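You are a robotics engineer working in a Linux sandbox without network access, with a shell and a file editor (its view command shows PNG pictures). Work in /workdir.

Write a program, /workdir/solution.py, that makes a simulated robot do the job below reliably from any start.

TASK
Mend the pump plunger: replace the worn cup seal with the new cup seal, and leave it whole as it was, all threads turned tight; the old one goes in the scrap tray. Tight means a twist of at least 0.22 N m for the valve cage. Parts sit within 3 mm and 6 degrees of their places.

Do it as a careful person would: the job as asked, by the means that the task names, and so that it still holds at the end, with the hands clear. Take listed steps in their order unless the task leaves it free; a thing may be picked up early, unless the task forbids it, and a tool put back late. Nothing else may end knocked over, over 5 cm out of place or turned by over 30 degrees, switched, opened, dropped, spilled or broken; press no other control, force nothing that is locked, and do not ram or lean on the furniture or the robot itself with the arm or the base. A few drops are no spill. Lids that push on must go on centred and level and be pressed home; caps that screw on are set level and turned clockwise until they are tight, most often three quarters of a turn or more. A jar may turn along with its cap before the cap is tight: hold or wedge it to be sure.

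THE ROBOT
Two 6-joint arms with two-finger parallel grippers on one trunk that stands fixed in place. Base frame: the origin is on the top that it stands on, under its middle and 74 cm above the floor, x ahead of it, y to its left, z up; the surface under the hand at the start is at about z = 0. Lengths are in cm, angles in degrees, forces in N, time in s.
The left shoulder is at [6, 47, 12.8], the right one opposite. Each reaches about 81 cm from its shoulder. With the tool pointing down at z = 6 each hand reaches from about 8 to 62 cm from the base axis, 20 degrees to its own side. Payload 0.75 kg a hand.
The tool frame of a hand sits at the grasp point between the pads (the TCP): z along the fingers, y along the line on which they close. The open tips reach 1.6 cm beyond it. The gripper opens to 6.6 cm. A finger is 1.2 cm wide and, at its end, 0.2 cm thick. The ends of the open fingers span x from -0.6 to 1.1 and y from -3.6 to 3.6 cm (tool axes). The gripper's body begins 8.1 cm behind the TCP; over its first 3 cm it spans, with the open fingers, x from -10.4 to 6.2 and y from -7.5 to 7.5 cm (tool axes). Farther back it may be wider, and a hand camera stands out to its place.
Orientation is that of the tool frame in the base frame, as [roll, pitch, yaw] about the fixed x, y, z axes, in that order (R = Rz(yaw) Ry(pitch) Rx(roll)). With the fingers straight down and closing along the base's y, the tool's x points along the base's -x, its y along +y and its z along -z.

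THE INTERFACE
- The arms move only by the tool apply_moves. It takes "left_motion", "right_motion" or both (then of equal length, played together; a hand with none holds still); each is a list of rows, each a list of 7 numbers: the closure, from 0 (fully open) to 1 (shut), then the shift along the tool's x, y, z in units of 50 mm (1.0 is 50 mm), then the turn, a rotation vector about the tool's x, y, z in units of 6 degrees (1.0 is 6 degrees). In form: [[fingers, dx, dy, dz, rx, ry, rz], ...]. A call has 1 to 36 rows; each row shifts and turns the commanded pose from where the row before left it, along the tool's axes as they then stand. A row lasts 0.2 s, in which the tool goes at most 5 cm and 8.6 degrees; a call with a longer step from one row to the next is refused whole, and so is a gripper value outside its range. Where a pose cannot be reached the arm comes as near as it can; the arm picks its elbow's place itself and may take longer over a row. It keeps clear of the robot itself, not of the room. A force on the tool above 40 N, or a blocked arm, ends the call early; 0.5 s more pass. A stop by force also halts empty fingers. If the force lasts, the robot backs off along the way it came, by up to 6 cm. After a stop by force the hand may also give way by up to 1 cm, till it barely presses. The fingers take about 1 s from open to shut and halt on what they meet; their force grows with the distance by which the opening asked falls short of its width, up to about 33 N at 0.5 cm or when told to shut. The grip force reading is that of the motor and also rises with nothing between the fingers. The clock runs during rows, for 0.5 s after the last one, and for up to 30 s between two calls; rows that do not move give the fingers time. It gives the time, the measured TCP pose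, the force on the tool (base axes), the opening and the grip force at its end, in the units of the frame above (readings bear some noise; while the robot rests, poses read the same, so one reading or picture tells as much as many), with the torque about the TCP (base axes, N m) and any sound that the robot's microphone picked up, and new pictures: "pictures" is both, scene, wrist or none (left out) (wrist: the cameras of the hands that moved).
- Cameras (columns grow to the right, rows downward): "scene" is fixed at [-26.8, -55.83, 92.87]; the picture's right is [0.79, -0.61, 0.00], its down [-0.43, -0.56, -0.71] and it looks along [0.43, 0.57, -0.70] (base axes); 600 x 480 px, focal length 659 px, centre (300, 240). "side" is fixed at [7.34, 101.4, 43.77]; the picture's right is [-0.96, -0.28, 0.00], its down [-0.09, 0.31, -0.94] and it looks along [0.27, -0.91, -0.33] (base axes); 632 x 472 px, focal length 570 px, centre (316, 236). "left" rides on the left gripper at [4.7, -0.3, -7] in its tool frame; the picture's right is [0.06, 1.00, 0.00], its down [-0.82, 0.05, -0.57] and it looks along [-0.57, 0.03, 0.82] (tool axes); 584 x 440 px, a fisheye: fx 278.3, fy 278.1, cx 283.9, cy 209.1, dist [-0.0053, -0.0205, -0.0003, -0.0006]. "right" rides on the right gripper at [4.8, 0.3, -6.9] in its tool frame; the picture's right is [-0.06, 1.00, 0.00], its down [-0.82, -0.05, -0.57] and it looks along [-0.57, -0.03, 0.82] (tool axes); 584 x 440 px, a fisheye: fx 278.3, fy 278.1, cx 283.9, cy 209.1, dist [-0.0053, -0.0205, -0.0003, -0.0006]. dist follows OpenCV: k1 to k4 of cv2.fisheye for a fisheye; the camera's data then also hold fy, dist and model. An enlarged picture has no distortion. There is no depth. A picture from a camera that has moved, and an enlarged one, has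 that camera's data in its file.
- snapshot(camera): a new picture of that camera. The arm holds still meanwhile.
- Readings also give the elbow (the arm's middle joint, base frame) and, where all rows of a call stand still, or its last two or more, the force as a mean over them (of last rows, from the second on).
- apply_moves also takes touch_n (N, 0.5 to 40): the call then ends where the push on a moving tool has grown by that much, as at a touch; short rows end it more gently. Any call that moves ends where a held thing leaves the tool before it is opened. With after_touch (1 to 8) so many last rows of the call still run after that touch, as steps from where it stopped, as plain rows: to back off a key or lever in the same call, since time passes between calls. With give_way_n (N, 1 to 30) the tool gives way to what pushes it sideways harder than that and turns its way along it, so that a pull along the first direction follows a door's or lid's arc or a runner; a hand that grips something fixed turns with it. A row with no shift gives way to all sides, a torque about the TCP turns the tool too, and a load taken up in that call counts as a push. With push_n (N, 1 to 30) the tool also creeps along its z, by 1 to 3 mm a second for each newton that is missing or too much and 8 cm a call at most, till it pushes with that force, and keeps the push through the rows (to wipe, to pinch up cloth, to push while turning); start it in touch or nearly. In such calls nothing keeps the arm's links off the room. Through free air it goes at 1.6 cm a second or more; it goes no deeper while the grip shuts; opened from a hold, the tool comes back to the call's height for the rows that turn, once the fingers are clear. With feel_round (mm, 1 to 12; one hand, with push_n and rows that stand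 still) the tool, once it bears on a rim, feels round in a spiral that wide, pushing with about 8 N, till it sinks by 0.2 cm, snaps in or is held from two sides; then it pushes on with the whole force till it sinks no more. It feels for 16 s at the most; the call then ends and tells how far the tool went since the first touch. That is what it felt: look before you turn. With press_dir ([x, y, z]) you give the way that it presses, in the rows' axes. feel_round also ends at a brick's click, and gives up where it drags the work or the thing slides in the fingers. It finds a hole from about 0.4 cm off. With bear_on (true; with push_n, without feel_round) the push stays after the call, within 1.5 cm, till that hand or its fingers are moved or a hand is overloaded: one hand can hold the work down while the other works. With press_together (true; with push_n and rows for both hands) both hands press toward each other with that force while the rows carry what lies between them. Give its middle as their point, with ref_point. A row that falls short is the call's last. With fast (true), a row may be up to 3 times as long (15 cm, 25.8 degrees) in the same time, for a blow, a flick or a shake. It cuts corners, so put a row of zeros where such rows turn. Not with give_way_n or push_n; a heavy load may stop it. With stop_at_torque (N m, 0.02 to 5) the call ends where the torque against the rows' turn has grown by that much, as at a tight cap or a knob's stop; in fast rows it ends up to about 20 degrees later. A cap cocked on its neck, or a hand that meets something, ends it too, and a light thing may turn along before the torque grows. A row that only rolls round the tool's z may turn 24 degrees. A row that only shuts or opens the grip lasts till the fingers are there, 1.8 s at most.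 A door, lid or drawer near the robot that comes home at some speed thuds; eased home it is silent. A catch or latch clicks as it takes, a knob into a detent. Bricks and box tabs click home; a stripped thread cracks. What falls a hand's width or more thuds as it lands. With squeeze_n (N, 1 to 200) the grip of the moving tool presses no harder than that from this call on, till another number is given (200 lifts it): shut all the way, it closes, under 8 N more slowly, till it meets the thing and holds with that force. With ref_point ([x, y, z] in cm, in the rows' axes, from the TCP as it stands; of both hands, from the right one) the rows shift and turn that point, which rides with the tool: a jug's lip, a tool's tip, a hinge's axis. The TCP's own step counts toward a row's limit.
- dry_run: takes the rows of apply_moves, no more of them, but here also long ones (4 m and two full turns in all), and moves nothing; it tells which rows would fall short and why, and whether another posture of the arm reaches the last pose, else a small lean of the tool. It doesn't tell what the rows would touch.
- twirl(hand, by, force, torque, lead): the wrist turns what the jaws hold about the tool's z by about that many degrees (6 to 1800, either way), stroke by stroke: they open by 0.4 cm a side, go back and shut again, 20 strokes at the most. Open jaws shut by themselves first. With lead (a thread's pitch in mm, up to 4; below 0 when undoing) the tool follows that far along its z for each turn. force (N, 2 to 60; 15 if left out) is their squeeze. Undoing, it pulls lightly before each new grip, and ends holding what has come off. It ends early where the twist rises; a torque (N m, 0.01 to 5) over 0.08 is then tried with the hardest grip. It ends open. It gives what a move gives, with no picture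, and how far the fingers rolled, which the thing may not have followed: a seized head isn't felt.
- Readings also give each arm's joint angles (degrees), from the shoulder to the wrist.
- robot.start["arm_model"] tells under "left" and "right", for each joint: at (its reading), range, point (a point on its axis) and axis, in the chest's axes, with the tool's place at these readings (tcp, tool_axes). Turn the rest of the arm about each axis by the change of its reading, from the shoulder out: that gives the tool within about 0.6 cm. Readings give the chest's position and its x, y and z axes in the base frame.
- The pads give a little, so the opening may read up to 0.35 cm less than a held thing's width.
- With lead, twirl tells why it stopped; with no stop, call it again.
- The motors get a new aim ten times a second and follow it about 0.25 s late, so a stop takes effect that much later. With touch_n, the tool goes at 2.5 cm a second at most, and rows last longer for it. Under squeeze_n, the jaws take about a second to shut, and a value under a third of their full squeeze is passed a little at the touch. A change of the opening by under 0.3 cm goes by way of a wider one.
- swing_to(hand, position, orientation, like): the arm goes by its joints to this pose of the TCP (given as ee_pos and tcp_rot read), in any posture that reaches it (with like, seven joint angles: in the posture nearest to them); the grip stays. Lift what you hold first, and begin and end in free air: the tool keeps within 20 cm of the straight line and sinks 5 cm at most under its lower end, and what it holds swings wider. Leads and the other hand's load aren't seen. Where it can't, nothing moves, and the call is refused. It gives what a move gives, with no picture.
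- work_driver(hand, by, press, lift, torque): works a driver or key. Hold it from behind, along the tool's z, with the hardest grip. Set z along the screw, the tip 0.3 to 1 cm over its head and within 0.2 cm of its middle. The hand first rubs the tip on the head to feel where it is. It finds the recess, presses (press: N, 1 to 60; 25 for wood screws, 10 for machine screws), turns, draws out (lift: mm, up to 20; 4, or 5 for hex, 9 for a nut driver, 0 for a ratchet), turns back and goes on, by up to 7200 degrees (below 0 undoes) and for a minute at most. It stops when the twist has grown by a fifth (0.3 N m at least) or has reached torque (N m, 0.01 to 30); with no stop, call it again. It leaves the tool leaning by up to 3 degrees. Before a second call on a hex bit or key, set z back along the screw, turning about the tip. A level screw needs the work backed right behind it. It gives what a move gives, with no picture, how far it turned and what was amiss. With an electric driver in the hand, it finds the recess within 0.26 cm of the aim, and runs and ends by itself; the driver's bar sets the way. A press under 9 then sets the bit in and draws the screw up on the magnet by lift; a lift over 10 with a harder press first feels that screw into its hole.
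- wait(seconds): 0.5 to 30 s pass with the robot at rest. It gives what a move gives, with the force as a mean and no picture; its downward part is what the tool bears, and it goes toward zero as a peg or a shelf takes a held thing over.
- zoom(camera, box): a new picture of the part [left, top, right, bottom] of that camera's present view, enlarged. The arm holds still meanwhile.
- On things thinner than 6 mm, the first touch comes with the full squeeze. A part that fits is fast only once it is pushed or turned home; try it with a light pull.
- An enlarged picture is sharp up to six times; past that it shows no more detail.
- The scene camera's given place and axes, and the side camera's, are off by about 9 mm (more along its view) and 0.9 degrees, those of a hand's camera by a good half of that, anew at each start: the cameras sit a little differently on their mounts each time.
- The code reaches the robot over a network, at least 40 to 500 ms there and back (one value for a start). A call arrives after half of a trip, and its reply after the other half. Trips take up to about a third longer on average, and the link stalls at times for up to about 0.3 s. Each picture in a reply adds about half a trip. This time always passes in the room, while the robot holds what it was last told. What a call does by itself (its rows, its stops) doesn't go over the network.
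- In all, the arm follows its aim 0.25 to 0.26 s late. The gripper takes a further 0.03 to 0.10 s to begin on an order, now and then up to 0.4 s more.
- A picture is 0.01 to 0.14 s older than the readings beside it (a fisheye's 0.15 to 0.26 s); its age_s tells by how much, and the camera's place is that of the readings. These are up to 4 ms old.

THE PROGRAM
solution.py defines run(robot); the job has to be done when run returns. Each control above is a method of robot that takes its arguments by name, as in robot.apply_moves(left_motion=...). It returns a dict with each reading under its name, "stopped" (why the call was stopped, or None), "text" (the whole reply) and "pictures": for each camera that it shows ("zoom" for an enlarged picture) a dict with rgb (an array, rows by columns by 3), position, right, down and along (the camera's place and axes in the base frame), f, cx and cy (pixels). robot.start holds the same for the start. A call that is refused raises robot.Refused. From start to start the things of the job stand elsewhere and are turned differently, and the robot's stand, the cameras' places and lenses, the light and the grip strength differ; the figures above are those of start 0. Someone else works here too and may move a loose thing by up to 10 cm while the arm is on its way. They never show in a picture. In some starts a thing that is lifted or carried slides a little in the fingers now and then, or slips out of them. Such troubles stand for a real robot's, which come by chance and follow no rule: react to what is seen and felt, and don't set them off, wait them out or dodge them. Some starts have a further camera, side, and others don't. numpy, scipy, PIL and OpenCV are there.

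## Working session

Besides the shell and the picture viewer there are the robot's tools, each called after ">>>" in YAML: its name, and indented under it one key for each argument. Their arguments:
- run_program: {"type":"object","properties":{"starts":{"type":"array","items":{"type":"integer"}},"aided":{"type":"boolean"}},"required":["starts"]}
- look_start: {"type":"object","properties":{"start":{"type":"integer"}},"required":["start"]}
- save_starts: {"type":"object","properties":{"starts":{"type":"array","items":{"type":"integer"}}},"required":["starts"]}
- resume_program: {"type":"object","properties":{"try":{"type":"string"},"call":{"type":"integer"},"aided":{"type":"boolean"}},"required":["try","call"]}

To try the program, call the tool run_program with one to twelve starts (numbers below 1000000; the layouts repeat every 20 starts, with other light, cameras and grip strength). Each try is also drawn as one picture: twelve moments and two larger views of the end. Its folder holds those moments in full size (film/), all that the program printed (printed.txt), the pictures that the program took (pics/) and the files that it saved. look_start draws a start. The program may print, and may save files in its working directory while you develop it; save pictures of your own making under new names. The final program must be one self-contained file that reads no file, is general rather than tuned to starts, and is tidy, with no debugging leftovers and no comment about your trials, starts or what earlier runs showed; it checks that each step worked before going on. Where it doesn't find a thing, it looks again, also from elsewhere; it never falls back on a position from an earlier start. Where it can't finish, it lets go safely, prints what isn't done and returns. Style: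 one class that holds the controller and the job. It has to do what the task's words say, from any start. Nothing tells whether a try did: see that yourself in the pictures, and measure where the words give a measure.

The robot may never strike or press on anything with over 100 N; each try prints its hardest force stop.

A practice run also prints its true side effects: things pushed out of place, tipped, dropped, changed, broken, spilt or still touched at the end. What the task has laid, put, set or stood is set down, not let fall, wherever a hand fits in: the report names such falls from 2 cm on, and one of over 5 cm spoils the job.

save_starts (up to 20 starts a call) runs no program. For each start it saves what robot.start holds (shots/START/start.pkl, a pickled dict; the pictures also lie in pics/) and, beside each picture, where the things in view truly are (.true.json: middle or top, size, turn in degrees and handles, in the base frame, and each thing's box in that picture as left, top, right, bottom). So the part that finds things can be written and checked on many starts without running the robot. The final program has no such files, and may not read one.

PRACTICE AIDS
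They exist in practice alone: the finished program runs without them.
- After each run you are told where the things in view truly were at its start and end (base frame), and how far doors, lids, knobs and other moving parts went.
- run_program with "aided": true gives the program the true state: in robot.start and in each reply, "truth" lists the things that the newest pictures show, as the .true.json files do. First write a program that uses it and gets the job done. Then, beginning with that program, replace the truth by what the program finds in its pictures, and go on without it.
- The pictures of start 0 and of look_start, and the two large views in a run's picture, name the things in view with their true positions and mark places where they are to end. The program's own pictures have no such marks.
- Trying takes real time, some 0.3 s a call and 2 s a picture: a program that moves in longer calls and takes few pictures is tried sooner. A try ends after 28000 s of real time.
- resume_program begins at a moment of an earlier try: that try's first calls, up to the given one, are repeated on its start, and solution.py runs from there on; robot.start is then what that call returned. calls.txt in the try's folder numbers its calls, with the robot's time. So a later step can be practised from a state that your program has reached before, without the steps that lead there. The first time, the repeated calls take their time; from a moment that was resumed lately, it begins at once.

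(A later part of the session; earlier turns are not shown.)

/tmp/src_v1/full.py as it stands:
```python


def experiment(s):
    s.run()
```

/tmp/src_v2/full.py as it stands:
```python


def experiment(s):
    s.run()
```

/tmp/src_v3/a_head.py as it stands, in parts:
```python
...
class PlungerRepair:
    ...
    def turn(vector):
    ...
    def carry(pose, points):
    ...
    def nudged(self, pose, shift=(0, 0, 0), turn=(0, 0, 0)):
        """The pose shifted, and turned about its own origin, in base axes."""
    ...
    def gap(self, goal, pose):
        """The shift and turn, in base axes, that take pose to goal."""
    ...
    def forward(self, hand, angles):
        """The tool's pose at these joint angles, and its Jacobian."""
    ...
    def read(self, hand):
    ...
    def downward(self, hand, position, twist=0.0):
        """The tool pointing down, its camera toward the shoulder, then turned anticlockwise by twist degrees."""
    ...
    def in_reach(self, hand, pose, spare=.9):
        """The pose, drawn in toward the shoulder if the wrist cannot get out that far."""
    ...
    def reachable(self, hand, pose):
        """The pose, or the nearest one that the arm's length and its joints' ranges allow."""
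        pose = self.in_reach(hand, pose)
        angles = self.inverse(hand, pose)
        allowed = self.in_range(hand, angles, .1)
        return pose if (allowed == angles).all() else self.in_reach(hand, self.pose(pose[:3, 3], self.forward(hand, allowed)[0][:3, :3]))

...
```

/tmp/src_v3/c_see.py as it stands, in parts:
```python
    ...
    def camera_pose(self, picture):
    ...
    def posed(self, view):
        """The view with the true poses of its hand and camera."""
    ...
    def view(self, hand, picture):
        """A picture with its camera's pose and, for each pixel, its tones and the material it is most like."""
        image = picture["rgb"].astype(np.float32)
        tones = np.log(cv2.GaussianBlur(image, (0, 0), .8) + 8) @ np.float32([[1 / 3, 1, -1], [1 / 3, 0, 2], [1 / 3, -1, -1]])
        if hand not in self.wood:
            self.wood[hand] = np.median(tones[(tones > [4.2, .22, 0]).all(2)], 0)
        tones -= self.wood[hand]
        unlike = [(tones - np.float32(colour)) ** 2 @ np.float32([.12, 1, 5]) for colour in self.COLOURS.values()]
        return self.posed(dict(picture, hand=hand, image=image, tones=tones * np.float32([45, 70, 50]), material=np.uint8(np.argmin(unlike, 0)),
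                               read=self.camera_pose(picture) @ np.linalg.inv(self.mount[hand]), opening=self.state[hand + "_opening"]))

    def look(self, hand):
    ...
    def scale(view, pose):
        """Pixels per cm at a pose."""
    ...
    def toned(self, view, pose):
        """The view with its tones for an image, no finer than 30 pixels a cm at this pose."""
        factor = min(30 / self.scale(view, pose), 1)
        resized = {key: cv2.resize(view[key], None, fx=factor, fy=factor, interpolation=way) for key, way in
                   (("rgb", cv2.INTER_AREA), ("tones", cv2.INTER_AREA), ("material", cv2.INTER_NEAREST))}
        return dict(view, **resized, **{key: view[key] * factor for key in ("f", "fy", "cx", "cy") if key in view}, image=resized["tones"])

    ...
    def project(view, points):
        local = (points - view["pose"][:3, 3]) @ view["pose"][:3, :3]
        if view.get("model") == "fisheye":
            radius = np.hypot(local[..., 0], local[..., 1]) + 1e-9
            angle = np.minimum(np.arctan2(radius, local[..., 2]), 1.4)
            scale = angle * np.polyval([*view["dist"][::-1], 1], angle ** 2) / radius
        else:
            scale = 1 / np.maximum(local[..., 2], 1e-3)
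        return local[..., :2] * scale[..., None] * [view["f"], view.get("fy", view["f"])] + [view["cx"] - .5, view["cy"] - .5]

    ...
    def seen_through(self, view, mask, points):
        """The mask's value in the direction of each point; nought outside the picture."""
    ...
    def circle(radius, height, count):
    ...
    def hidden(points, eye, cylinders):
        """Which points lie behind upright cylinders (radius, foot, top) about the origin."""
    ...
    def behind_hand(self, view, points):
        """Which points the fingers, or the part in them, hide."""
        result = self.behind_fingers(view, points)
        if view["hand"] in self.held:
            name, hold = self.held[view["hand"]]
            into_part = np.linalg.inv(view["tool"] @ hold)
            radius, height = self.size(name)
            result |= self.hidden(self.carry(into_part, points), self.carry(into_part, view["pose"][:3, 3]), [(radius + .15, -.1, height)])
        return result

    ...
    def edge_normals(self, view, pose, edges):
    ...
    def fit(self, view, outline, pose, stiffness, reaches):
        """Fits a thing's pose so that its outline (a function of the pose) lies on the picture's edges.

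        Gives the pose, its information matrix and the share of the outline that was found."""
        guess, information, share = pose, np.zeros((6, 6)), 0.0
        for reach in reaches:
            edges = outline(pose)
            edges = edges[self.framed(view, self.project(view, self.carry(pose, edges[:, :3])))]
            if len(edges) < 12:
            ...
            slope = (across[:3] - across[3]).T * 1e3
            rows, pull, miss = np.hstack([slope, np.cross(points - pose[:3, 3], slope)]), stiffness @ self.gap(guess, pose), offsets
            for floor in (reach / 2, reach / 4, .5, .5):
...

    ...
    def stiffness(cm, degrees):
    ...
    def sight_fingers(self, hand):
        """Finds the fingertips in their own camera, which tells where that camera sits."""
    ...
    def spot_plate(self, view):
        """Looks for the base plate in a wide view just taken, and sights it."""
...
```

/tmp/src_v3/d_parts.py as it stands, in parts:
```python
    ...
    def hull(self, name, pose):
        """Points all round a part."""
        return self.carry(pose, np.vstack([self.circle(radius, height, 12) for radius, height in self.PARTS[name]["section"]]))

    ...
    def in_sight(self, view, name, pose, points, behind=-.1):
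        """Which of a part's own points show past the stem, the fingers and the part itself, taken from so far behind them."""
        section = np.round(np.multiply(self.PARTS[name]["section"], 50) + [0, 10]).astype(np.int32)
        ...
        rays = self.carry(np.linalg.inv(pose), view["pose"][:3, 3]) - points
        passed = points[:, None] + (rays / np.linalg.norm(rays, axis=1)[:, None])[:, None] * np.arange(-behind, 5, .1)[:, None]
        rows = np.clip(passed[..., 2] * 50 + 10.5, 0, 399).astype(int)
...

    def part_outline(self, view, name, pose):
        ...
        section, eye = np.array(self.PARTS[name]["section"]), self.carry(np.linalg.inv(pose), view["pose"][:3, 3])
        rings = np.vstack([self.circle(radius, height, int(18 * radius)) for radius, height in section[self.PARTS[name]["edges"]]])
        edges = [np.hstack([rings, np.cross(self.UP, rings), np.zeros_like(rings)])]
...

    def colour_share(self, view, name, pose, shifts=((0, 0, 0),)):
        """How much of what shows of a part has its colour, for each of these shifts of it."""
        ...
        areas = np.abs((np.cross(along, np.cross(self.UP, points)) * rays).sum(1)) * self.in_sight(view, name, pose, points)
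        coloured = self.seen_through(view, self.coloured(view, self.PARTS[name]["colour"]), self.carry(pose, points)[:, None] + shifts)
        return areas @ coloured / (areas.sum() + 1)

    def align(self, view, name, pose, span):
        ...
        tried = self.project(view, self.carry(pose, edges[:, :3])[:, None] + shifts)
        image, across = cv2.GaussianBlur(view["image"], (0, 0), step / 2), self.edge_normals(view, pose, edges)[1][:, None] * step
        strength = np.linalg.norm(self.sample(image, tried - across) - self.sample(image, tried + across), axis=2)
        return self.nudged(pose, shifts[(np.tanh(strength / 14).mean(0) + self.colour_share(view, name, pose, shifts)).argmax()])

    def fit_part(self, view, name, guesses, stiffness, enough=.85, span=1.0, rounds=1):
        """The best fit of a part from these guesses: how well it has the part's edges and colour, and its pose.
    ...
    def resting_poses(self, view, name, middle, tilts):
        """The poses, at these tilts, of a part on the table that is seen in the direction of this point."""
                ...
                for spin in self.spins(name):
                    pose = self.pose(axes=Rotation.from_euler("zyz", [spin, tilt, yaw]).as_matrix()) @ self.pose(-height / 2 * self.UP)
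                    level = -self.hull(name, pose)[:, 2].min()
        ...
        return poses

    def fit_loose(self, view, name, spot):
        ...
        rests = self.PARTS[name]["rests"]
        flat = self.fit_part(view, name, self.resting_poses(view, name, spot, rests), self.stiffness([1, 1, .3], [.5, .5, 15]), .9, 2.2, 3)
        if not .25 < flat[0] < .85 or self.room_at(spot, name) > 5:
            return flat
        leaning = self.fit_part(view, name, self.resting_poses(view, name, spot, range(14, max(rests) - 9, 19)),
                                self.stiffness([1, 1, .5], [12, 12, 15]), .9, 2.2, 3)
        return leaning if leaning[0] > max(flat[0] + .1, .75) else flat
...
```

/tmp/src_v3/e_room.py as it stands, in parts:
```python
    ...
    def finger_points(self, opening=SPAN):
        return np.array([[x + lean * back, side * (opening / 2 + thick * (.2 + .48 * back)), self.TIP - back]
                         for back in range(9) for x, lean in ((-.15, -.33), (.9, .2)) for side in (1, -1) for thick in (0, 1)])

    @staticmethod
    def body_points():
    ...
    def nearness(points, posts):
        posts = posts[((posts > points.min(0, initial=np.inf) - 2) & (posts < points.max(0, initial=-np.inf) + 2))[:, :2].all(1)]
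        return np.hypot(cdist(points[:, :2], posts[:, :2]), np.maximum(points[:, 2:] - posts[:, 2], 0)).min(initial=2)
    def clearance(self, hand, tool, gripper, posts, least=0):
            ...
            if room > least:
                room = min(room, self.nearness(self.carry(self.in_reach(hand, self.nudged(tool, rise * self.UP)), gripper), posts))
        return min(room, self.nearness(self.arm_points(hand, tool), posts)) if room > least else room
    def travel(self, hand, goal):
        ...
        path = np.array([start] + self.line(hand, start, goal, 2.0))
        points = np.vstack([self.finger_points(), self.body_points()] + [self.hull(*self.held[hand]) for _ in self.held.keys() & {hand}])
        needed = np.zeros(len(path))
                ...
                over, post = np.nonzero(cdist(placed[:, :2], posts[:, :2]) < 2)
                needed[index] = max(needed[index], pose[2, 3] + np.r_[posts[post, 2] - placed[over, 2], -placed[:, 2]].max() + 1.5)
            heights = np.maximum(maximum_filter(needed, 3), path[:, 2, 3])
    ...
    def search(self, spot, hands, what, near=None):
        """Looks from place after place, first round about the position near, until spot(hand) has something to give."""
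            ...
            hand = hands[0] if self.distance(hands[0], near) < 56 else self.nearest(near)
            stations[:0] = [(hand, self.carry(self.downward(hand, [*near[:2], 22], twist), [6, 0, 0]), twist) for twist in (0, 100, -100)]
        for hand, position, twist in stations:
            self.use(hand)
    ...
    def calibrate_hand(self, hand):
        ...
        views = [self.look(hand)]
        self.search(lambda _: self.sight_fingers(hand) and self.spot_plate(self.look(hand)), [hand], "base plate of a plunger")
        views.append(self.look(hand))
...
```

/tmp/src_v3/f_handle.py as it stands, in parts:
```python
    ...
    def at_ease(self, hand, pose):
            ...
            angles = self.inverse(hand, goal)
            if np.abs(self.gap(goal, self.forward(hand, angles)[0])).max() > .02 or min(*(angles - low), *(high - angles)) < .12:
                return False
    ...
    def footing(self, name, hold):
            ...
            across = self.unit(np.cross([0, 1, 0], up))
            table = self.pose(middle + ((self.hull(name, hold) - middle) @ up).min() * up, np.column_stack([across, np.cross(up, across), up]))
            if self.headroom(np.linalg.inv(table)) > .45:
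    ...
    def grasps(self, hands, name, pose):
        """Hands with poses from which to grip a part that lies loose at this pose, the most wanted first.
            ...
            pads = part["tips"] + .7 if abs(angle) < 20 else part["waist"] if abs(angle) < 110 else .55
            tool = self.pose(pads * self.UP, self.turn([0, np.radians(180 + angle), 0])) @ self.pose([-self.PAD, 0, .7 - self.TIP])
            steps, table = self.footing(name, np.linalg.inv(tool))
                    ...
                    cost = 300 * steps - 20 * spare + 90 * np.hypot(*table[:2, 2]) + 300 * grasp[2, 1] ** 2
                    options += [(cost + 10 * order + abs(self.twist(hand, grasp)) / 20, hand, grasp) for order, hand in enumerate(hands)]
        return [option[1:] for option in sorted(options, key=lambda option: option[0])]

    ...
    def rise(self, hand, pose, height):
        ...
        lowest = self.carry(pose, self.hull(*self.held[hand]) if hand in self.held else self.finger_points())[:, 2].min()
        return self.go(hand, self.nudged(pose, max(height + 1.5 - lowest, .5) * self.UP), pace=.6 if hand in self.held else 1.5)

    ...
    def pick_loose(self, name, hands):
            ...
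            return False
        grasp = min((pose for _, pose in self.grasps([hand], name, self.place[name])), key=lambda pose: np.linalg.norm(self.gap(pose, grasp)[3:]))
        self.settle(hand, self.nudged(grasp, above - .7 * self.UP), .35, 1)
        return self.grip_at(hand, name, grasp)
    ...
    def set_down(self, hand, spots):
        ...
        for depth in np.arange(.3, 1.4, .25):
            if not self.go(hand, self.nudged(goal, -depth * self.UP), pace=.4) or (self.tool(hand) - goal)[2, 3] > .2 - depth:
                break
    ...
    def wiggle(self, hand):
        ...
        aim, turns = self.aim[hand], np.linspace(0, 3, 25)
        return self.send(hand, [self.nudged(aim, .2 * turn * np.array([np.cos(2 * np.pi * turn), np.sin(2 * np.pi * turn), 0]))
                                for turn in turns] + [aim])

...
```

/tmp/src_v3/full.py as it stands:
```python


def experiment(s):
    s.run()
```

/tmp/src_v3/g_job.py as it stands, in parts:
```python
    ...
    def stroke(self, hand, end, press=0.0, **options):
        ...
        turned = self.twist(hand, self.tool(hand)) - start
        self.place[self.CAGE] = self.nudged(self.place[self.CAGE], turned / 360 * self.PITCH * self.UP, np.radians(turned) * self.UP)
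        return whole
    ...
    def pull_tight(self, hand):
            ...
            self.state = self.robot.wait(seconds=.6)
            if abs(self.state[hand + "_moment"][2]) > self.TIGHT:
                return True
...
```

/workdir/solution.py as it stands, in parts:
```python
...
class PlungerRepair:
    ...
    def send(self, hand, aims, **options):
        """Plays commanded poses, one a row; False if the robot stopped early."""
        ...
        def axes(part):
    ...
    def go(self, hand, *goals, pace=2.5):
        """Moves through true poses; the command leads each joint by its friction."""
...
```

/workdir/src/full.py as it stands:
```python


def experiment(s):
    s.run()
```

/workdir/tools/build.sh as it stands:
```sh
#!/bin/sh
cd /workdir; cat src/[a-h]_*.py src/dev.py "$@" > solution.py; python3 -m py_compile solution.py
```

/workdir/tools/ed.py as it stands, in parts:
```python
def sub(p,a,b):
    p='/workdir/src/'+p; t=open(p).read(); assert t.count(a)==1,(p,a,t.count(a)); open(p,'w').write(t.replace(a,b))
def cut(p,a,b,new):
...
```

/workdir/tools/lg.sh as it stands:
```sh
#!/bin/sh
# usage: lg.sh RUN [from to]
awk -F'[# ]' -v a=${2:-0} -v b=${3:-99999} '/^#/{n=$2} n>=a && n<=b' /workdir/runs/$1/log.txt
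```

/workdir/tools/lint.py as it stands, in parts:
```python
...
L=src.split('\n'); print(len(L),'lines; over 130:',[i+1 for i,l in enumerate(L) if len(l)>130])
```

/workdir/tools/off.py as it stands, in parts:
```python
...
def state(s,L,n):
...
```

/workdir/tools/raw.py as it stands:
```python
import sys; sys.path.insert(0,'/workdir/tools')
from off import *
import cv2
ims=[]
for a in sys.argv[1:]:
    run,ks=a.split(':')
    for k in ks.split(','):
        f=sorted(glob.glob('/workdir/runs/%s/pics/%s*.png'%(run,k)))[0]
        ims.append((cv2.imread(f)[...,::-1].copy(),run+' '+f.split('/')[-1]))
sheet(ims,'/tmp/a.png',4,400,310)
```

```bash
cd /workdir/tools; python3 - <<'E'
from ed import *
def line(p,start,new):
    f='/workdir/src/'+p; L=open(f).read().split('\n'); i=[k for k,l in enumerate(L) if l.strip().startswith(start)]
    assert len(i)==1,(p,start,i); ind=L[i[0]][:len(L[i[0]])-len(L[i[0]].lstrip())]
    L[i[0]:i[0]+1]=[ind+x for x in new.split('\n')] if new else []; open(f,'w').write('\n'.join(L))
line('a_head.py','return pose if (allowed','''if (allowed == angles).all():
    return pose
return self.in_reach(hand, self.pose(pose[:3, 3], self.forward(hand, allowed)[0][:3, :3]))''')
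line('c_see.py','tones = np.log(cv2','''mixture = np.float32([[1 / 3, 1, -1], [1 / 3, 0, 2], [1 / 3, -1, -1]])
tones = np.log(cv2.GaussianBlur(image, (0, 0), .8) + 8) @ mixture''')
line('c_see.py','read=self.camera_pose(picture)','')
line('c_see.py','return self.posed(dict(picture','''read = self.camera_pose(picture) @ np.linalg.inv(self.mount[hand])
return self.posed(dict(picture, hand=hand, read=read, opening=self.state[hand + "_opening"], image=image,
                       tones=tones * np.float32([45, 70, 50]), material=np.uint8(np.argmin(unlike, 0))))''')
line('c_see.py','return dict(view, **resized','''lens = {key: view[key] * factor for key in ("f", "fy", "cx", "cy") if key in view}
return dict(view, **resized, **lens, image=resized["tones"])''')
line('c_see.py','return local[..., :2] * scale','''focal, centre = [view["f"], view.get("fy", view["f"])], [view["cx"] - .5, view["cy"] - .5]
return local[..., :2] * scale[..., None] * focal + centre''')
line('c_see.py','result |= self.hidden(self.carry(into_part','''eye = self.carry(into_part, view["pose"][:3, 3])
result |= self.hidden(self.carry(into_part, points), eye, [(radius + .15, -.1, height)])''')
line('c_see.py','rows, pull, miss =','''rows = np.hstack([slope, np.cross(points - pose[:3, 3], slope)])
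pull, miss = stiffness @ self.gap(guess, pose), offsets''')
line('d_parts.py','return self.carry(pose, np.vstack([self.circle(radius, height, 12)','''rings = [self.circle(radius, height, 12) for radius, height in self.PARTS[name]["section"]]
return self.carry(pose, np.vstack(rings))''')
line('d_parts.py','"""Which of a part\'s own points','''"""Which of a part's points show past the stem, the fingers and the part itself, taken from so far behind."""''')
line('d_parts.py','passed = points[:, None]','''rays /= np.linalg.norm(rays, axis=1)[:, None]
passed = points[:, None] + rays[:, None] * np.arange(-behind, 5, .1)[:, None]''')
line('d_parts.py','rings = np.vstack([self.circle(radius, height, int(18','''corners = section[self.PARTS[name]["edges"]]
rings = np.vstack([self.circle(radius, height, int(18 * radius)) for radius, height in corners])''')
line('d_parts.py','coloured = self.seen_through(view, self.coloured(view, self.PARTS','''mask = self.coloured(view, self.PARTS[name]["colour"])
coloured = self.seen_through(view, mask, self.carry(pose, points)[:, None] + shifts)''')
line('d_parts.py','image, across = cv2','''image = cv2.GaussianBlur(view["image"], (0, 0), step / 2)
across = self.edge_normals(view, pose, edges)[1][:, None] * step''')
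line('d_parts.py','return self.nudged(pose, shifts[(np.tanh','''scores = np.tanh(strength / 14).mean(0) + self.colour_share(view, name, pose, shifts)
return self.nudged(pose, shifts[scores.argmax()])''')
line('d_parts.py','pose = self.pose(axes=Rotation.from_euler("zyz"','''axes = Rotation.from_euler("zyz", [spin, tilt, yaw]).as_matrix()
pose = self.pose(-height / 2 * axes[:, 2], axes)''')
line('d_parts.py','flat = self.fit_part','''flat = self.fit_part(view, name, self.resting_poses(view, name, spot, rests),
                     self.stiffness([1, 1, .3], [.5, .5, 15]), enough=.9, span=2.2, rounds=3)''')
sub('d_parts.py','[12, 12, 15]), .9, 2.2, 3)','[12, 12, 15]), enough=.9, span=2.2, rounds=3)')
line('e_room.py','for back in range(9) for x, lean','''for back in range(9) for x, lean in ((-.15, -.33), (.9, .2))
for side in (1, -1) for thick in (0, 1)])''')
line('e_room.py','posts = posts[((posts > points.min','''low, high = points.min(0, initial=np.inf) - 2, points.max(0, initial=-np.inf) + 2
posts = posts[((posts > low) & (posts < high))[:, :2].all(1)]''')
line('e_room.py','room = min(room, self.nearness(self.carry(self.in_reach','''passed = self.in_reach(hand, self.nudged(tool, rise * self.UP))
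room = min(room, self.nearness(self.carry(passed, gripper), posts))''')
line('e_room.py','points = np.vstack([self.finger_points(), self.body_points()] +','''load = [self.hull(*self.held[hand])] if hand in self.held else []
points = np.vstack([self.finger_points(), self.body_points(), *load])''')
line('e_room.py','needed[index] = max','''lack = np.r_[posts[post, 2] - placed[over, 2], -placed[:, 2]].max() + 1.5
needed[index] = max(needed[index], pose[2, 3] + lack)''')
line('e_room.py','stations[:0] =','''stations[:0] = [(hand, self.carry(self.downward(hand, [*near[:2], 22], twist), [6, 0, 0]), twist)
                for twist in (0, 100, -100)]''')
line('e_room.py','self.search(lambda _: self.sight_fingers','''self.search(lambda _: self.sight_fingers(hand) and self.spot_plate(self.look(hand)), [hand], "plunger")''')
line('f_handle.py','if np.abs(self.gap(goal, self.forward','''miss = np.abs(self.gap(goal, self.forward(hand, angles)[0])).max()
if miss > .02 or min(*(angles - low), *(high - angles)) < .12:''')
line('f_handle.py','table = self.pose(middle +','''depth = ((self.hull(name, hold) - middle) @ up).min()
table = self.pose(middle + depth * up, np.column_stack([across, np.cross(up, across), up]))''')
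line('f_handle.py','tool = self.pose(pads * self.UP','''leaning = self.pose(pads * self.UP, self.turn([0, np.radians(180 + angle), 0]))
tool = leaning @ self.pose([-self.PAD, 0, .7 - self.TIP])''')
line('f_handle.py','options += [(cost','''options += [(cost + 10 * order + abs(self.twist(hand, grasp)) / 20, hand, grasp)
            for order, hand in enumerate(hands)]''')
line('f_handle.py','return self.go(hand, self.nudged(pose, max(height','''above = self.nudged(pose, max(height + 1.5 - lowest, .5) * self.UP)
return self.go(hand, above, pace=.6 if hand in self.held else 1.5)''')
line('f_handle.py','grasp = min((pose for _, pose','''grasp = min((pose for _, pose in self.grasps([hand], name, self.place[name])),
            key=lambda pose: np.linalg.norm(self.gap(pose, grasp)[3:]))''')
line('f_handle.py','if not self.go(hand, self.nudged(goal, -depth','''below = self.nudged(goal, -depth * self.UP)
if not self.go(hand, below, pace=.4) or (self.tool(hand) - below)[2, 3] > .2:''')
line('f_handle.py','for turn in turns] + [aim])','')
line('f_handle.py','return self.send(hand, [self.nudged(aim, .2 * turn','''spiral = [.2 * turn * np.array([np.cos(2 * np.pi * turn), np.sin(2 * np.pi * turn), 0]) for turn in turns]
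return self.send(hand, [self.nudged(aim, shift) for shift in spiral] + [aim])''')
line('g_job.py','self.place[self.CAGE] = self.nudged(self.place[self.CAGE], turned','''rise, spin = turned / 360 * self.PITCH * self.UP, np.radians(turned) * self.UP
self.place[self.CAGE] = self.nudged(self.place[self.CAGE], rise, spin)''')
line('g_job.py','if abs(self.state[hand + "_moment"][2])','''felt = abs(self.state[hand + "_moment"][2])
if felt > self.TIGHT:
    print(f"The valve cage stands against a twist of {felt:.2f} N m, as read at the wrist.")''')
t=open('/workdir/src/a_head.py').read().rstrip('\n')+'\n'; open('/workdir/src/a_head.py','w').write(t)
E
cd ..; tools/final.sh; python3 tools/lint.py; awk 'length>125' solution.py; grep -n "#" solution.py | cut -c1-150; grep -n -i "open(\|pickle\|truth\|trial\|debug" solution.py
```

```text
unused def axes
unused def outline
1364 lines; over 130: []
18:    # The gripper: tips beyond the TCP, middle of the pads, widest opening, and the opening asked in a grip.
21:    # How far the gripper stands out from its axis at each height above its tips.
23:    # The wrist's twists that are tried for a pose, the easiest first.
25:    # The height taken for whatever may stand where the table has not been seen.
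27:    # Where the left hand goes to look over the table (x, y and the wrist's twist); the right one mirrors it.
30:    # Expected spread of an arm's errors: joint offsets, sag, camera shift, camera turn, base shift.
34:    # Lightness, yellowness and greenness of each material, measured from the table's.
38:    # Each part: its section (radius, height) and the corners of it that show as edges; its colour and how much of it
39:    # has that colour at least; the score of a fit that counts as a match; the tilts at which it comes to rest; its least
40:    # width between the jaws; and the heights above its foot of the fingertips or, in a leaning grip, of the pads.
63:    # The twist to be read at the wrist, whose own friction shows in it, for a cage tight beyond 0.22 N m.
84:    # ---- geometry ----
116:    # ---- arm model ----
259:    # ---- motion ----
343:    # ---- cameras ----
450:    # ---- outlines: rows of point, direction along the edge, and the colour that fades across it ----
567:    # ---- calibration ----
611:    # ---- seeing the parts and the tray ----
664:        # Rubber shows no sharp inner edges, so a seal is fitted by its silhouette alone.
797:    # ---- room to move: obstacles are posts of x, y and height ----
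833:        # The little ground that both hands reach is kept for parts that have to change hands.
888:        # A raised pose may have to be drawn in toward the shoulder, where something else stands; hence the rounds.
918:    # ---- searching ----
990:    # ---- choosing poses ----
1072:    # ---- handling ----
1208:    # ---- the cage's thread ----
1288:    # ---- the job ----
1306:                # What fell into the tray was not laid there, so that step is done again wherever a hand fits in.
```

>>> run_program:
  starts: [50,51,52,53,54,55,56,57,58,59]

```text
start 50: the program ran to its end; ended at 562 s after 379 calls; force stops 0; side effects: none; picture: runs/019_start50/film.png
truly, at the start (base frame, cm): cup seal middle [18.0, 14.9, 0.7], turned 107.0 degrees; seal spacer middle [25.5, 5.0, 5.5], turned -90.0 degrees; cup seal middle [25.5, 5.0, 7.5], turned -90.0 degrees; pressure ring middle [25.5, 5.0, 8.2], turned -90.0 degrees; valve cage middle [25.5, 5.0, 12.7], turned -90.0 degrees; worn cup seal middle [25.5, 5.0, 4.5], turned -90.0 degrees; scrap top [26.5, -19.3, 0.4], turned -121.0 degrees; scrap tray middle [26.5, -19.3, 1.4], turned -121.0 degrees
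truly, at the end (base frame, cm): cup seal middle [25.6, 5.0, 4.5], turned 133.0 degrees; seal spacer middle [25.5, 5.0, 5.5], turned -97.0 degrees; cup seal middle [25.5, 5.0, 7.5], turned -96.0 degrees; pressure ring middle [25.5, 4.9, 8.2], turned -95.0 degrees; valve cage middle [25.5, 5.0, 12.7], turned 111.0 degrees; worn cup seal middle [26.6, -19.2, 1.1], turned 173.0 degrees; scrap top [26.5, -19.3, 0.4], turned -121.0 degrees; scrap tray middle [26.5, -19.3, 1.4], turned -121.0 degrees
The valve cage stands against a twist of 0.43 N m, as read at the wrist.
The plunger is whole and tight with its new seal; the worn one lies in the scrap tray.

start 51: the program ran to its end; ended at 590 s after 388 calls; force stops 0; side effects: none; picture: runs/019_start51/film.png
truly, at the start (base frame, cm): cup seal middle [18.1, 11.7, 0.7], turned -177.0 degrees; seal spacer middle [20.5, -5.0, 5.5], turned -90.0 degrees; cup seal middle [20.5, -5.0, 7.5], turned -90.0 degrees; pressure ring middle [20.5, -5.0, 8.2], turned -90.0 degrees; valve cage middle [20.5, -5.0, 12.7], turned -90.0 degrees; worn cup seal middle [20.5, -5.0, 4.5], turned -90.0 degrees; scrap top [27.2, -23.2, 0.4], turned -101.0 degrees; scrap tray middle [27.2, -23.2, 1.4], turned -101.0 degrees; pump plunger leaflet middle [43.0, 20.3, 13.3], turned -94.0 degrees
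truly, at the end (base frame, cm): cup seal middle [20.5, -5.1, 4.5], turned 140.0 degrees; seal spacer middle [20.5, -5.0, 5.5], turned -93.0 degrees; cup seal middle [20.6, -5.0, 7.5], turned -94.0 degrees; pressure ring middle [20.5, -5.0, 8.2], turned -94.0 degrees; valve cage middle [20.5, -5.0, 12.7], turned 143.0 degrees; worn cup seal middle [27.6, -23.1, 1.1], turned -173.0 degrees; scrap top [27.3, -23.2, 0.4], turned -101.0 degrees; scrap tray middle [27.3, -23.2, 1.4], turned -101.0 degrees; pump plunger leaflet middle [43.0, 20.3, 13.3], turned -94.0 degrees
The valve cage stands against a twist of 0.52 N m, as read at the wrist.
The plunger is whole and tight with its new seal; the worn one lies in the scrap tray.

start 52: the program ran to its end; ended at 630 s after 400 calls; force stops 0; side effects: none; picture: runs/019_start52/film.png
truly, at the start (base frame, cm): cup seal middle [18.7, 24.0, 0.7], turned 11.0 degrees; seal spacer middle [20.5, 10.0, 5.5], turned -90.0 degrees; cup seal middle [20.5, 10.0, 7.5], turned -90.0 degrees; pressure ring middle [20.5, 10.0, 8.2], turned -90.0 degrees; valve cage middle [20.5, 10.0, 12.7], turned -90.0 degrees; worn cup seal middle [20.5, 10.0, 4.5], turned -90.0 degrees; scrap top [31.6, -8.8, 0.4], turned -99.0 degrees; pump plunger leaflet middle [41.9, 27.3, 13.3], turned -90.0 degrees
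truly, at the end (base frame, cm): cup seal middle [20.4, 10.0, 4.5], turned 18.0 degrees; seal spacer middle [20.5, 9.9, 5.5], turned -118.0 degrees; cup seal middle [20.4, 10.0, 7.5], turned -84.0 degrees; pressure ring middle [20.4, 10.0, 8.2], turned -85.0 degrees; valve cage middle [20.5, 10.0, 12.7], turned 111.0 degrees; worn cup seal middle [31.7, -8.4, 1.1], turned 178.0 degrees; scrap top [31.6, -8.1, 0.4], turned -99.0 degrees; pump plunger leaflet middle [41.9, 27.3, 13.3], turned -90.0 degrees; scrap tray middle [31.6, -8.1, 1.4], turned -99.0 degrees
The valve cage stands against a twist of 0.44 N m, as read at the wrist.
The plunger is whole and tight with its new seal; the worn one lies in the scrap tray.

start 53: the program ran to its end; ended at 655 s after 401 calls; force stops 0; side effects: none; picture: runs/019_start53/film.png
truly, at the start (base frame, cm): cup seal middle [10.0, 17.3, 0.7], turned 78.0 degrees; seal spacer middle [30.5, -5.0, 5.5], turned -90.0 degrees; cup seal middle [30.5, -5.0, 7.5], turned -90.0 degrees; pressure ring middle [30.5, -5.0, 8.2], turned -90.0 degrees; valve cage middle [30.5, -5.0, 12.7], turned -90.0 degrees; worn cup seal middle [30.5, -5.0, 4.5], turned -90.0 degrees; scrap top [42.8, -13.4, 0.4], turned -120.0 degrees; scrap tray middle [42.8, -13.4, 1.4], turned -120.0 degrees; pump plunger leaflet middle [59.9, 29.8, 13.3], turned -92.0 degrees
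truly, at the end (base frame, cm): cup seal middle [30.5, -5.0, 4.5], turned 88.0 degrees; seal spacer middle [30.5, -5.0, 5.5], turned -94.0 degrees; cup seal middle [30.5, -5.0, 7.5], turned -91.0 degrees; pressure ring middle [30.4, -5.0, 8.2], turned -94.0 degrees; valve cage middle [30.5, -5.0, 12.7], turned 135.0 degrees; worn cup seal middle [42.7, -13.3, 1.1], turned -153.0 degrees; scrap top [42.9, -13.3, 0.4], turned -120.0 degrees; scrap tray middle [42.9, -13.3, 1.4], turned -120.0 degrees
The valve cage stands against a twist of 0.45 N m, as read at the wrist.
The plunger is whole and tight with its new seal; the worn one lies in the scrap tray.

start 54: the program ran to its end; ended at 600 s after 382 calls; force stops 0; side effects: none; picture: runs/019_start54/film.png
truly, at the start (base frame, cm): cup seal middle [16.9, 17.2, 0.7], turned -124.0 degrees; seal spacer middle [20.5, 0.0, 5.5], turned -90.0 degrees; cup seal middle [20.5, 0.0, 7.5], turned -90.0 degrees; pressure ring middle [20.5, 0.0, 8.2], turned -90.0 degrees; valve cage middle [20.5, 0.0, 12.7], turned -90.0 degrees; worn cup seal middle [20.5, 0.0, 4.5], turned -90.0 degrees; scrap top [14.2, -17.6, 0.4], turned -51.0 degrees; scrap tray middle [14.2, -17.6, 1.4], turned -51.0 degrees; pump plunger leaflet middle [54.8, 33.0, 13.3], turned -73.0 degrees
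truly, at the end (base frame, cm): cup seal middle [20.5, 0.0, 4.5], turned -96.0 degrees; seal spacer middle [20.5, 0.1, 5.5], turned -93.0 degrees; cup seal middle [20.4, 0.0, 7.5], turned -93.0 degrees; pressure ring middle [20.5, 0.1, 8.2], turned -92.0 degrees; valve cage middle [20.5, 0.0, 12.7], turned 146.0 degrees; worn cup seal middle [14.2, -17.3, 1.1], turned -103.0 degrees; scrap top [14.2, -17.6, 0.4], turned -51.0 degrees; scrap tray middle [14.2, -17.6, 1.4], turned -51.0 degrees; pump plunger leaflet middle [54.8, 33.0, 13.3], turned -73.0 degrees
The valve cage stands against a twist of 0.45 N m, as read at the wrist.
The plunger is whole and tight with its new seal; the worn one lies in the scrap tray.

start 55: the program ran to its end; ended at 835 s after 459 calls; force stops 5, the hardest at 49 N; side effects: none; picture: runs/019_start55/film.png
truly, at the start (base frame, cm): cup seal middle [26.5, 24.6, 0.7], turned 20.0 degrees; seal spacer middle [25.5, 0.0, 5.5], turned -90.0 degrees; cup seal middle [25.5, 0.0, 7.5], turned -90.0 degrees; pressure ring middle [25.5, 0.0, 8.2], turned -90.0 degrees; valve cage middle [25.5, 0.0, 12.7], turned -90.0 degrees; worn cup seal middle [25.5, 0.0, 4.5], turned -90.0 degrees; scrap top [36.3, -21.1, 0.4], turned -65.0 degrees; pump plunger leaflet middle [52.3, 19.2, 13.3], turned -75.0 degrees; scrap tray middle [36.3, -21.1, 1.4], turned -65.0 degrees
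truly, at the end (base frame, cm): cup seal middle [25.5, 0.0, 4.5], turned -16.0 degrees; seal spacer middle [25.5, 0.0, 5.5], turned -82.0 degrees; cup seal middle [25.5, -0.1, 7.5], turned -85.0 degrees; pressure ring middle [25.6, 0.0, 8.2], turned -96.0 degrees; valve cage middle [25.5, 0.0, 12.7], turned -39.0 degrees; worn cup seal middle [36.1, -21.2, 1.1], turned -116.0 degrees; scrap top [36.5, -21.0, 0.4], turned -65.0 degrees; scrap tray middle [36.5, -21.0, 1.4], turned -65.0 degrees; pump plunger leaflet middle [52.3, 19.2, 13.3], turned -75.0 degrees
The valve cage stands against a twist of 0.51 N m, as read at the wrist.
The plunger is whole and tight with its new seal; the worn one lies in the scrap tray.

start 56: the program ran to its end; ended at 565 s after 390 calls; force stops 0; side effects: none; picture: runs/019_start56/film.png
truly, at the start (base frame, cm): cup seal middle [16.5, 20.0, 0.7], turned -112.0 degrees; seal spacer middle [25.5, 5.0, 5.5], turned -90.0 degrees; cup seal middle [25.5, 5.0, 7.5], turned -90.0 degrees; pressure ring middle [25.5, 5.0, 8.2], turned -90.0 degrees; valve cage middle [25.5, 5.0, 12.7], turned -90.0 degrees; worn cup seal middle [25.5, 5.0, 4.5], turned -90.0 degrees; scrap top [25.8, -20.1, 0.4], turned -75.0 degrees; scrap tray middle [25.8, -20.1, 1.4], turned -75.0 degrees
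truly, at the end (base frame, cm): cup seal middle [25.5, 5.0, 4.5], turned -111.0 degrees; seal spacer middle [25.5, 5.0, 5.5], turned -96.0 degrees; cup seal middle [25.5, 5.0, 7.5], turned -94.0 degrees; pressure ring middle [25.5, 5.0, 8.2], turned -96.0 degrees; valve cage middle [25.5, 5.0, 12.7], turned 128.0 degrees; worn cup seal middle [25.9, -20.3, 1.1], turned -142.0 degrees; scrap top [25.8, -20.1, 0.4], turned -75.0 degrees; scrap tray middle [25.8, -20.1, 1.4], turned -75.0 degrees; pump plunger leaflet middle [58.9, 36.0, 13.3], turned -89.0 degrees
The valve cage stands against a twist of 0.43 N m, as read at the wrist.
The plunger is whole and tight with its new seal; the worn one lies in the scrap tray.

start 57: the program ran to its end; ended at 604 s after 415 calls; force stops 0; side effects: none; picture: runs/019_start57/film.png
truly, at the start (base frame, cm): cup seal middle [40.5, -3.6, 0.7], turned 92.0 degrees; seal spacer middle [30.5, 5.0, 5.5], turned -90.0 degrees; cup seal middle [30.5, 5.0, 7.5], turned -90.0 degrees; pressure ring middle [30.5, 5.0, 8.2], turned -90.0 degrees; valve cage middle [30.5, 5.0, 12.7], turned -90.0 degrees; worn cup seal middle [30.5, 5.0, 4.5], turned -90.0 degrees; scrap top [30.5, -20.3, 0.4], turned -110.0 degrees; scrap tray middle [30.5, -20.3, 1.4], turned -110.0 degrees
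truly, at the end (base frame, cm): cup seal middle [30.5, 5.0, 4.5], turned 132.0 degrees; seal spacer middle [30.5, 5.0, 5.5], turned -88.0 degrees; cup seal middle [30.5, 5.1, 7.5], turned -89.0 degrees; pressure ring middle [30.4, 5.0, 8.2], turned -90.0 degrees; valve cage middle [30.5, 5.0, 12.7], turned 132.0 degrees; worn cup seal middle [30.5, -19.7, 1.1], turned -177.0 degrees; scrap top [30.5, -19.8, 0.4], turned -110.0 degrees; scrap tray middle [30.5, -19.8, 1.4], turned -110.0 degrees
The valve cage stands against a twist of 0.48 N m, as read at the wrist.
The plunger is whole and tight with its new seal; the worn one lies in the scrap tray.

start 58: the program ran to its end; ended at 656 s after 407 calls; force stops 0; side effects: none; picture: runs/019_start58/film.png
truly, at the start (base frame, cm): cup seal middle [45.8, 12.6, 0.7], turned -156.0 degrees; seal spacer middle [30.5, 10.0, 5.5], turned -90.0 degrees; cup seal middle [30.5, 10.0, 7.5], turned -90.0 degrees; pressure ring middle [30.5, 10.0, 8.2], turned -90.0 degrees; valve cage middle [30.5, 10.0, 12.7], turned -90.0 degrees; worn cup seal middle [30.5, 10.0, 4.5], turned -90.0 degrees; scrap top [22.9, -15.5, 0.4], turned -65.0 degrees
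truly, at the end (base frame, cm): cup seal middle [30.5, 10.0, 4.5], turned -171.0 degrees; seal spacer middle [30.4, 10.0, 5.5], turned -84.0 degrees; cup seal middle [30.5, 10.0, 7.5], turned -87.0 degrees; pressure ring middle [30.4, 10.0, 8.2], turned -88.0 degrees; valve cage middle [30.5, 10.0, 12.7], turned 136.0 degrees; worn cup seal middle [22.8, -15.6, 1.1], turned -133.0 degrees; scrap top [22.9, -15.5, 0.4], turned -65.0 degrees; scrap tray middle [22.9, -15.5, 1.4], turned -65.0 degrees
The valve cage stands against a twist of 0.46 N m, as read at the wrist.
The plunger is whole and tight with its new seal; the worn one lies in the scrap tray.

start 59: the program ran to its end; ended at 608 s after 413 calls; force stops 0; side effects: none; picture: runs/019_start59/film.png
truly, at the start (base frame, cm): cup seal middle [22.8, 23.8, 0.7], turned 106.0 degrees; seal spacer middle [20.5, 5.0, 5.5], turned -90.0 degrees; cup seal middle [20.5, 5.0, 7.5], turned -90.0 degrees; pressure ring middle [20.5, 5.0, 8.2], turned -90.0 degrees; valve cage middle [20.5, 5.0, 12.7], turned -90.0 degrees; worn cup seal middle [20.5, 5.0, 4.5], turned -90.0 degrees; scrap top [12.9, -11.3, 0.4], turned -122.0 degrees; pump plunger leaflet middle [51.8, 22.7, 13.3], turned -77.0 degrees; pump cylinder middle [58.0, -31.0, 3.4], turned -82.0 degrees
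truly, at the end (base frame, cm): cup seal middle [20.4, 5.0, 4.5], turned 85.0 degrees; seal spacer middle [20.5, 5.0, 5.5], turned -87.0 degrees; cup seal middle [20.5, 5.0, 7.5], turned -86.0 degrees; pressure ring middle [20.5, 4.9, 8.2], turned -87.0 degrees; valve cage middle [20.5, 5.0, 12.7], turned 124.0 degrees; worn cup seal middle [13.0, -11.7, 1.1], turned -11.0 degrees; scrap top [12.8, -11.1, 0.4], turned -122.0 degrees; scrap tray middle [12.8, -11.1, 1.4], turned -122.0 degrees; pump plunger leaflet middle [51.8, 22.7, 13.3], turned -77.0 degrees
The valve cage stands against a twist of 0.46 N m, as read at the wrist.
The plunger is whole and tight with its new seal; the worn one lies in the scrap tray.
```

```bash
cd /workdir; cp solution.py /tmp/solution_019.py; rm -rf /tmp/src_v3; cp -r src /tmp/src_v3; ls runs/019_start55/pics | grep png | sed 's/.png//' | tr '\n' ' '; tools/build.sh src/full.py
```

```text
000_left 000_right 000_scene 000_side 004_right 006_zoom 007_right 008_zoom 010_right 013_right 014_zoom 018_right 019_zoom 022_right 023_zoom 026_zoom 029_left 033_zoom 034_left 035_zoom 036_left 040_left 041_zoom 045_left 046_zoom 049_left 050_zoom 053_zoom 057_left 058_zoom 063_zoom 104_zoom 109_zoom 114_zoom 118_zoom 127_zoom 132_zoom 139_zoom 143_zoom 157_zoom 162_zoom 168_zoom 171_zoom 182_zoom 187_zoom 192_zoom 196_zoom 210_zoom 214_right 217_zoom 222_zoom 228_zoom 238_zoom 242_zoom 247_zoom 253_zoom 261_zoom 265_zoom 278_zoom 282_zoom 292_zoom 295_zoom 309_zoom 313_zoom 321_zoom 325_zoom 337_zoom 342_zoom 352_right 353_zoom 356_zoom 363_zoom 366_zoom 374_zoom 379_zoom 381_right 382_zoom 383_zoom 385_zoom 388_zoom 395_zoom 400_zoom 406_zoom 410_zoom 419_zoom 424_zoom 429_zoom 433_zoom 440_zoom 443_zoom 453_zoom 456_zoom 507_zoom 
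```

View /workdir/runs/019_start55/film.png

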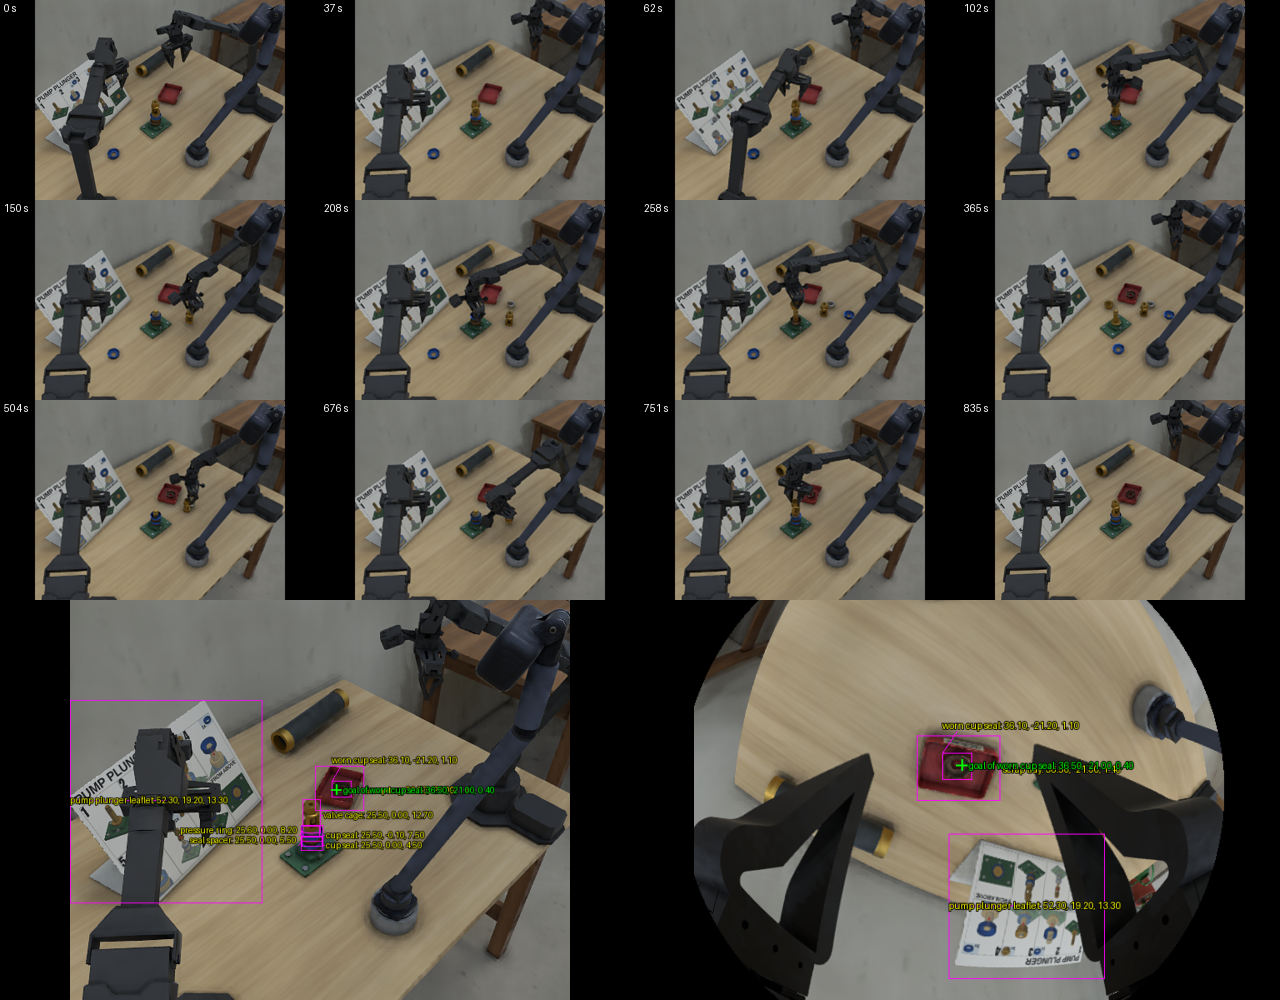

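>>> run_program:
  starts: [55]
  aided: true

```text
start 55: the program ran to its end; ended at 702 s after 400 calls; force stops 0; side effects: none; picture: runs/020_start55/film.png
truly, at the start (base frame, cm): cup seal middle [26.5, 24.6, 0.7], turned 20.0 degrees; seal spacer middle [25.5, 0.0, 5.5], turned -90.0 degrees; cup seal middle [25.5, 0.0, 7.5], turned -90.0 degrees; pressure ring middle [25.5, 0.0, 8.2], turned -90.0 degrees; valve cage middle [25.5, 0.0, 12.7], turned -90.0 degrees; worn cup seal middle [25.5, 0.0, 4.5], turned -90.0 degrees; scrap top [36.3, -21.1, 0.4], turned -65.0 degrees; pump plunger leaflet middle [52.3, 19.2, 13.3], turned -75.0 degrees; scrap tray middle [36.3, -21.1, 1.4], turned -65.0 degrees
truly, at the end (base frame, cm): cup seal middle [25.5, -0.1, 4.5], turned -11.0 degrees; seal spacer middle [25.6, 0.0, 5.5], turned -83.0 degrees; cup seal middle [25.5, -0.1, 7.5], turned -85.0 degrees; pressure ring middle [25.5, 0.0, 8.2], turned -84.0 degrees; valve cage middle [25.5, 0.0, 12.7], turned 123.0 degrees; worn cup seal middle [36.4, -21.1, 1.1], turned -116.0 degrees; scrap top [36.3, -21.0, 0.4], turned -65.0 degrees; scrap tray middle [36.3, -21.0, 1.4], turned -65.0 degrees; pump plunger leaflet middle [52.3, 19.2, 13.3], turned -75.0 degrees
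The valve cage stands against a twist of 0.54 N m, as read at the wrist.
The plunger is whole and tight with its new seal; the worn one lies in the scrap tray.
```

```bash
cd /workdir; cp /tmp/solution_019.py solution.py; python3 tools/raw.py 019_start55:143,342,352,353,356,363,366,374,379,381,383,385,388,400,406,424; awk '$2>490 && $2<640{printf "%s:%s:%s ", $1,$2,substr($4,1,4)}' runs/019_start55/calls.txt; echo; n=$(grep 'MOVE pressure ring stem' runs/020_start55/log.txt | cut -d' ' -f1 | tr -d '#'); tools/lg.sh 020_start55 $n $((n+12)) | cut -c1-170; grep "= setting" runs/020_start55/log.txt
```

```text
291:491.6:appl 292:493.2:appl 293:494.5:appl 294:494.8:zoom 295:496.8:appl 296:502.1:appl 297:504.0:appl 298:504.2:zoom 299:507.1:appl 300:508.9:appl 301:510.6:appl 302:512.2:appl 303:513.5:appl 304:515.2:appl 305:516.3:appl 306:517.8:appl 307:520.9:appl 308:521.2:snap 309:522.0:zoom 310:526.6:appl 311:527.9:appl 312:528.2:zoom 313:531.6:appl 314:532.9:appl 315:534.1:appl 316:535.4:wait 317:537.1:appl 318:537.4:zoom 319:538.9:wait 320:543.1:appl 321:543.4:zoom 322:544.9:wait 323:546.4:appl 324:548.0:appl 325:549.5:appl 326:551.1:appl 327:552.8:appl 328:554.0:appl 329:554.3:zoom 330:556.4:appl 331:559.9:appl 332:561.2:appl 333:561.5:zoom 334:564.4:appl 335:564.7:snap 336:565.5:zoom 337:596.0:zoom 338:599.6:zoom 339:609.7:appl 340:610.9:appl 341:611.2:zoom 342:613.9:appl 343:615.7:appl 344:616.9:appl 345:618.1:appl 346:619.5:wait 347:621.2:appl 348:621.5:zoom 349:625.0:wait 350:634.0:appl 351:635.2:appl 352:635.5:zoom 353:638.5:wait 
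#293 >>> . r n6 t508 [25.94 0.12 14.91] tilt [-0.2 -1.8] lag [-0.06 0.05 1.91] F [-0.9, 0.0, -7.5] Mz -0.06 op 6.6 0.1 j6 -1.8
#293 MOVE pressure ring stem
#293 > PICK_LOOSE pressure ring
#293 >> GRASP ('right', array([ 8.15, -16.66, 2.94]), 'lean', array([-0., 0.]), 'twist -7 room 2.0')
#294 >> . r n15 t513 [ 8.05 -16.64 5.35] tilt [0.4 0.3] lag [0.03 0.05 0.36] F [1.6, 12.0, -2.2] Mz -0.01 op 6.6 0.1 j6 6.2
#295 >> . r n2 t514 [ 8.05 -16.68 5.24] tilt [0.1 0.5] lag [0.12 -0.08 -0.36] F [-0.9, -0.6, 4.0] Mz -0.02 op 6.6 0.1 j6 5.8
#296 >> FIT pressure ring [ 8.07 -16.93 0.07] tilt 0 in tool [0.23 -0.04 5.14] [-0. 0.] score 1.00 share 1.00/1 | err [-0.11 -0.06 0.03] true tilt 0
#296 >> GRIP_AT right pressure ring [ 8.12 -16.65 2.97]
#297 >>> . r n5 t518 [ 8.16 -16.58 3.68] tilt [0.2 0.4] lag [0.08 -0.25 -0.52] F [-0.4, 1.6, 4.8] Mz -0.04 op 6.6 0.0 j6 5.8
#298 >>> . r n2 t519 [ 8.16 -16.62 2.97] tilt [0.1 0.2] lag [0.05 -0.28 -0.44] F [-0.2, 1.1, 6.6] Mz -0.05 op 6.6 0.1 j6 5.8
#299 >>> . r n2 t520 [ 8.18 -16.7 2.98] tilt [0.4 0.1] lag [-0.01 0.2 0.26] F [0.4, -2.9, 1.0] Mz -0.02 op 3.84 25.9 j6 6.1
#301 >>> . r n4 t523 [ 8.08 -16.77 4.52] tilt [0.2 -0.1] lag [0.05 0.47 0.79] F [0.6, 0.6, -10.6] Mz 0.04 op 3.84 26.0 j6 5.9
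#302 > FIT pressure ring [ 8.07 -17.08 1.61] tilt 0 in tool [0.27 -0. 2.9 ] [-0. -0.] score 1.00 share 1.00/1 | err [-0.11 -0.01 -0.03] true tilt 0
#303 > SLIDE_ON right
#304 >> . r n15 t530 [25.45 0.26 16.35] tilt [-0.1 0.3] lag [0.4 0.07 0.04] F [-7.7, -19.3, -7.1] Mz 0.03 op 3.84 25.7 j6 -1.7
#305 >> FIT pressure ring [25.37 -0.03 13.42] tilt 0 in tool [0.28 0. 2.9 ] [-0. -0.] score 0.96 share 0.96/1 | err [-0.06 -0.1 0.09] true tilt 0
#85 >> = setting [19.95 -15.04 7.31]
#105 >> = setting [ 8.01 -16.72 2.78]
#126 >> = setting [24.19 -25.76 1.82]
#148 >> = setting [38.21 -6.73 3.02]
#172 >>> = setting [36.73 -21.05 2.23]
#197 >> = setting [15.08 8.61 2.17]
```

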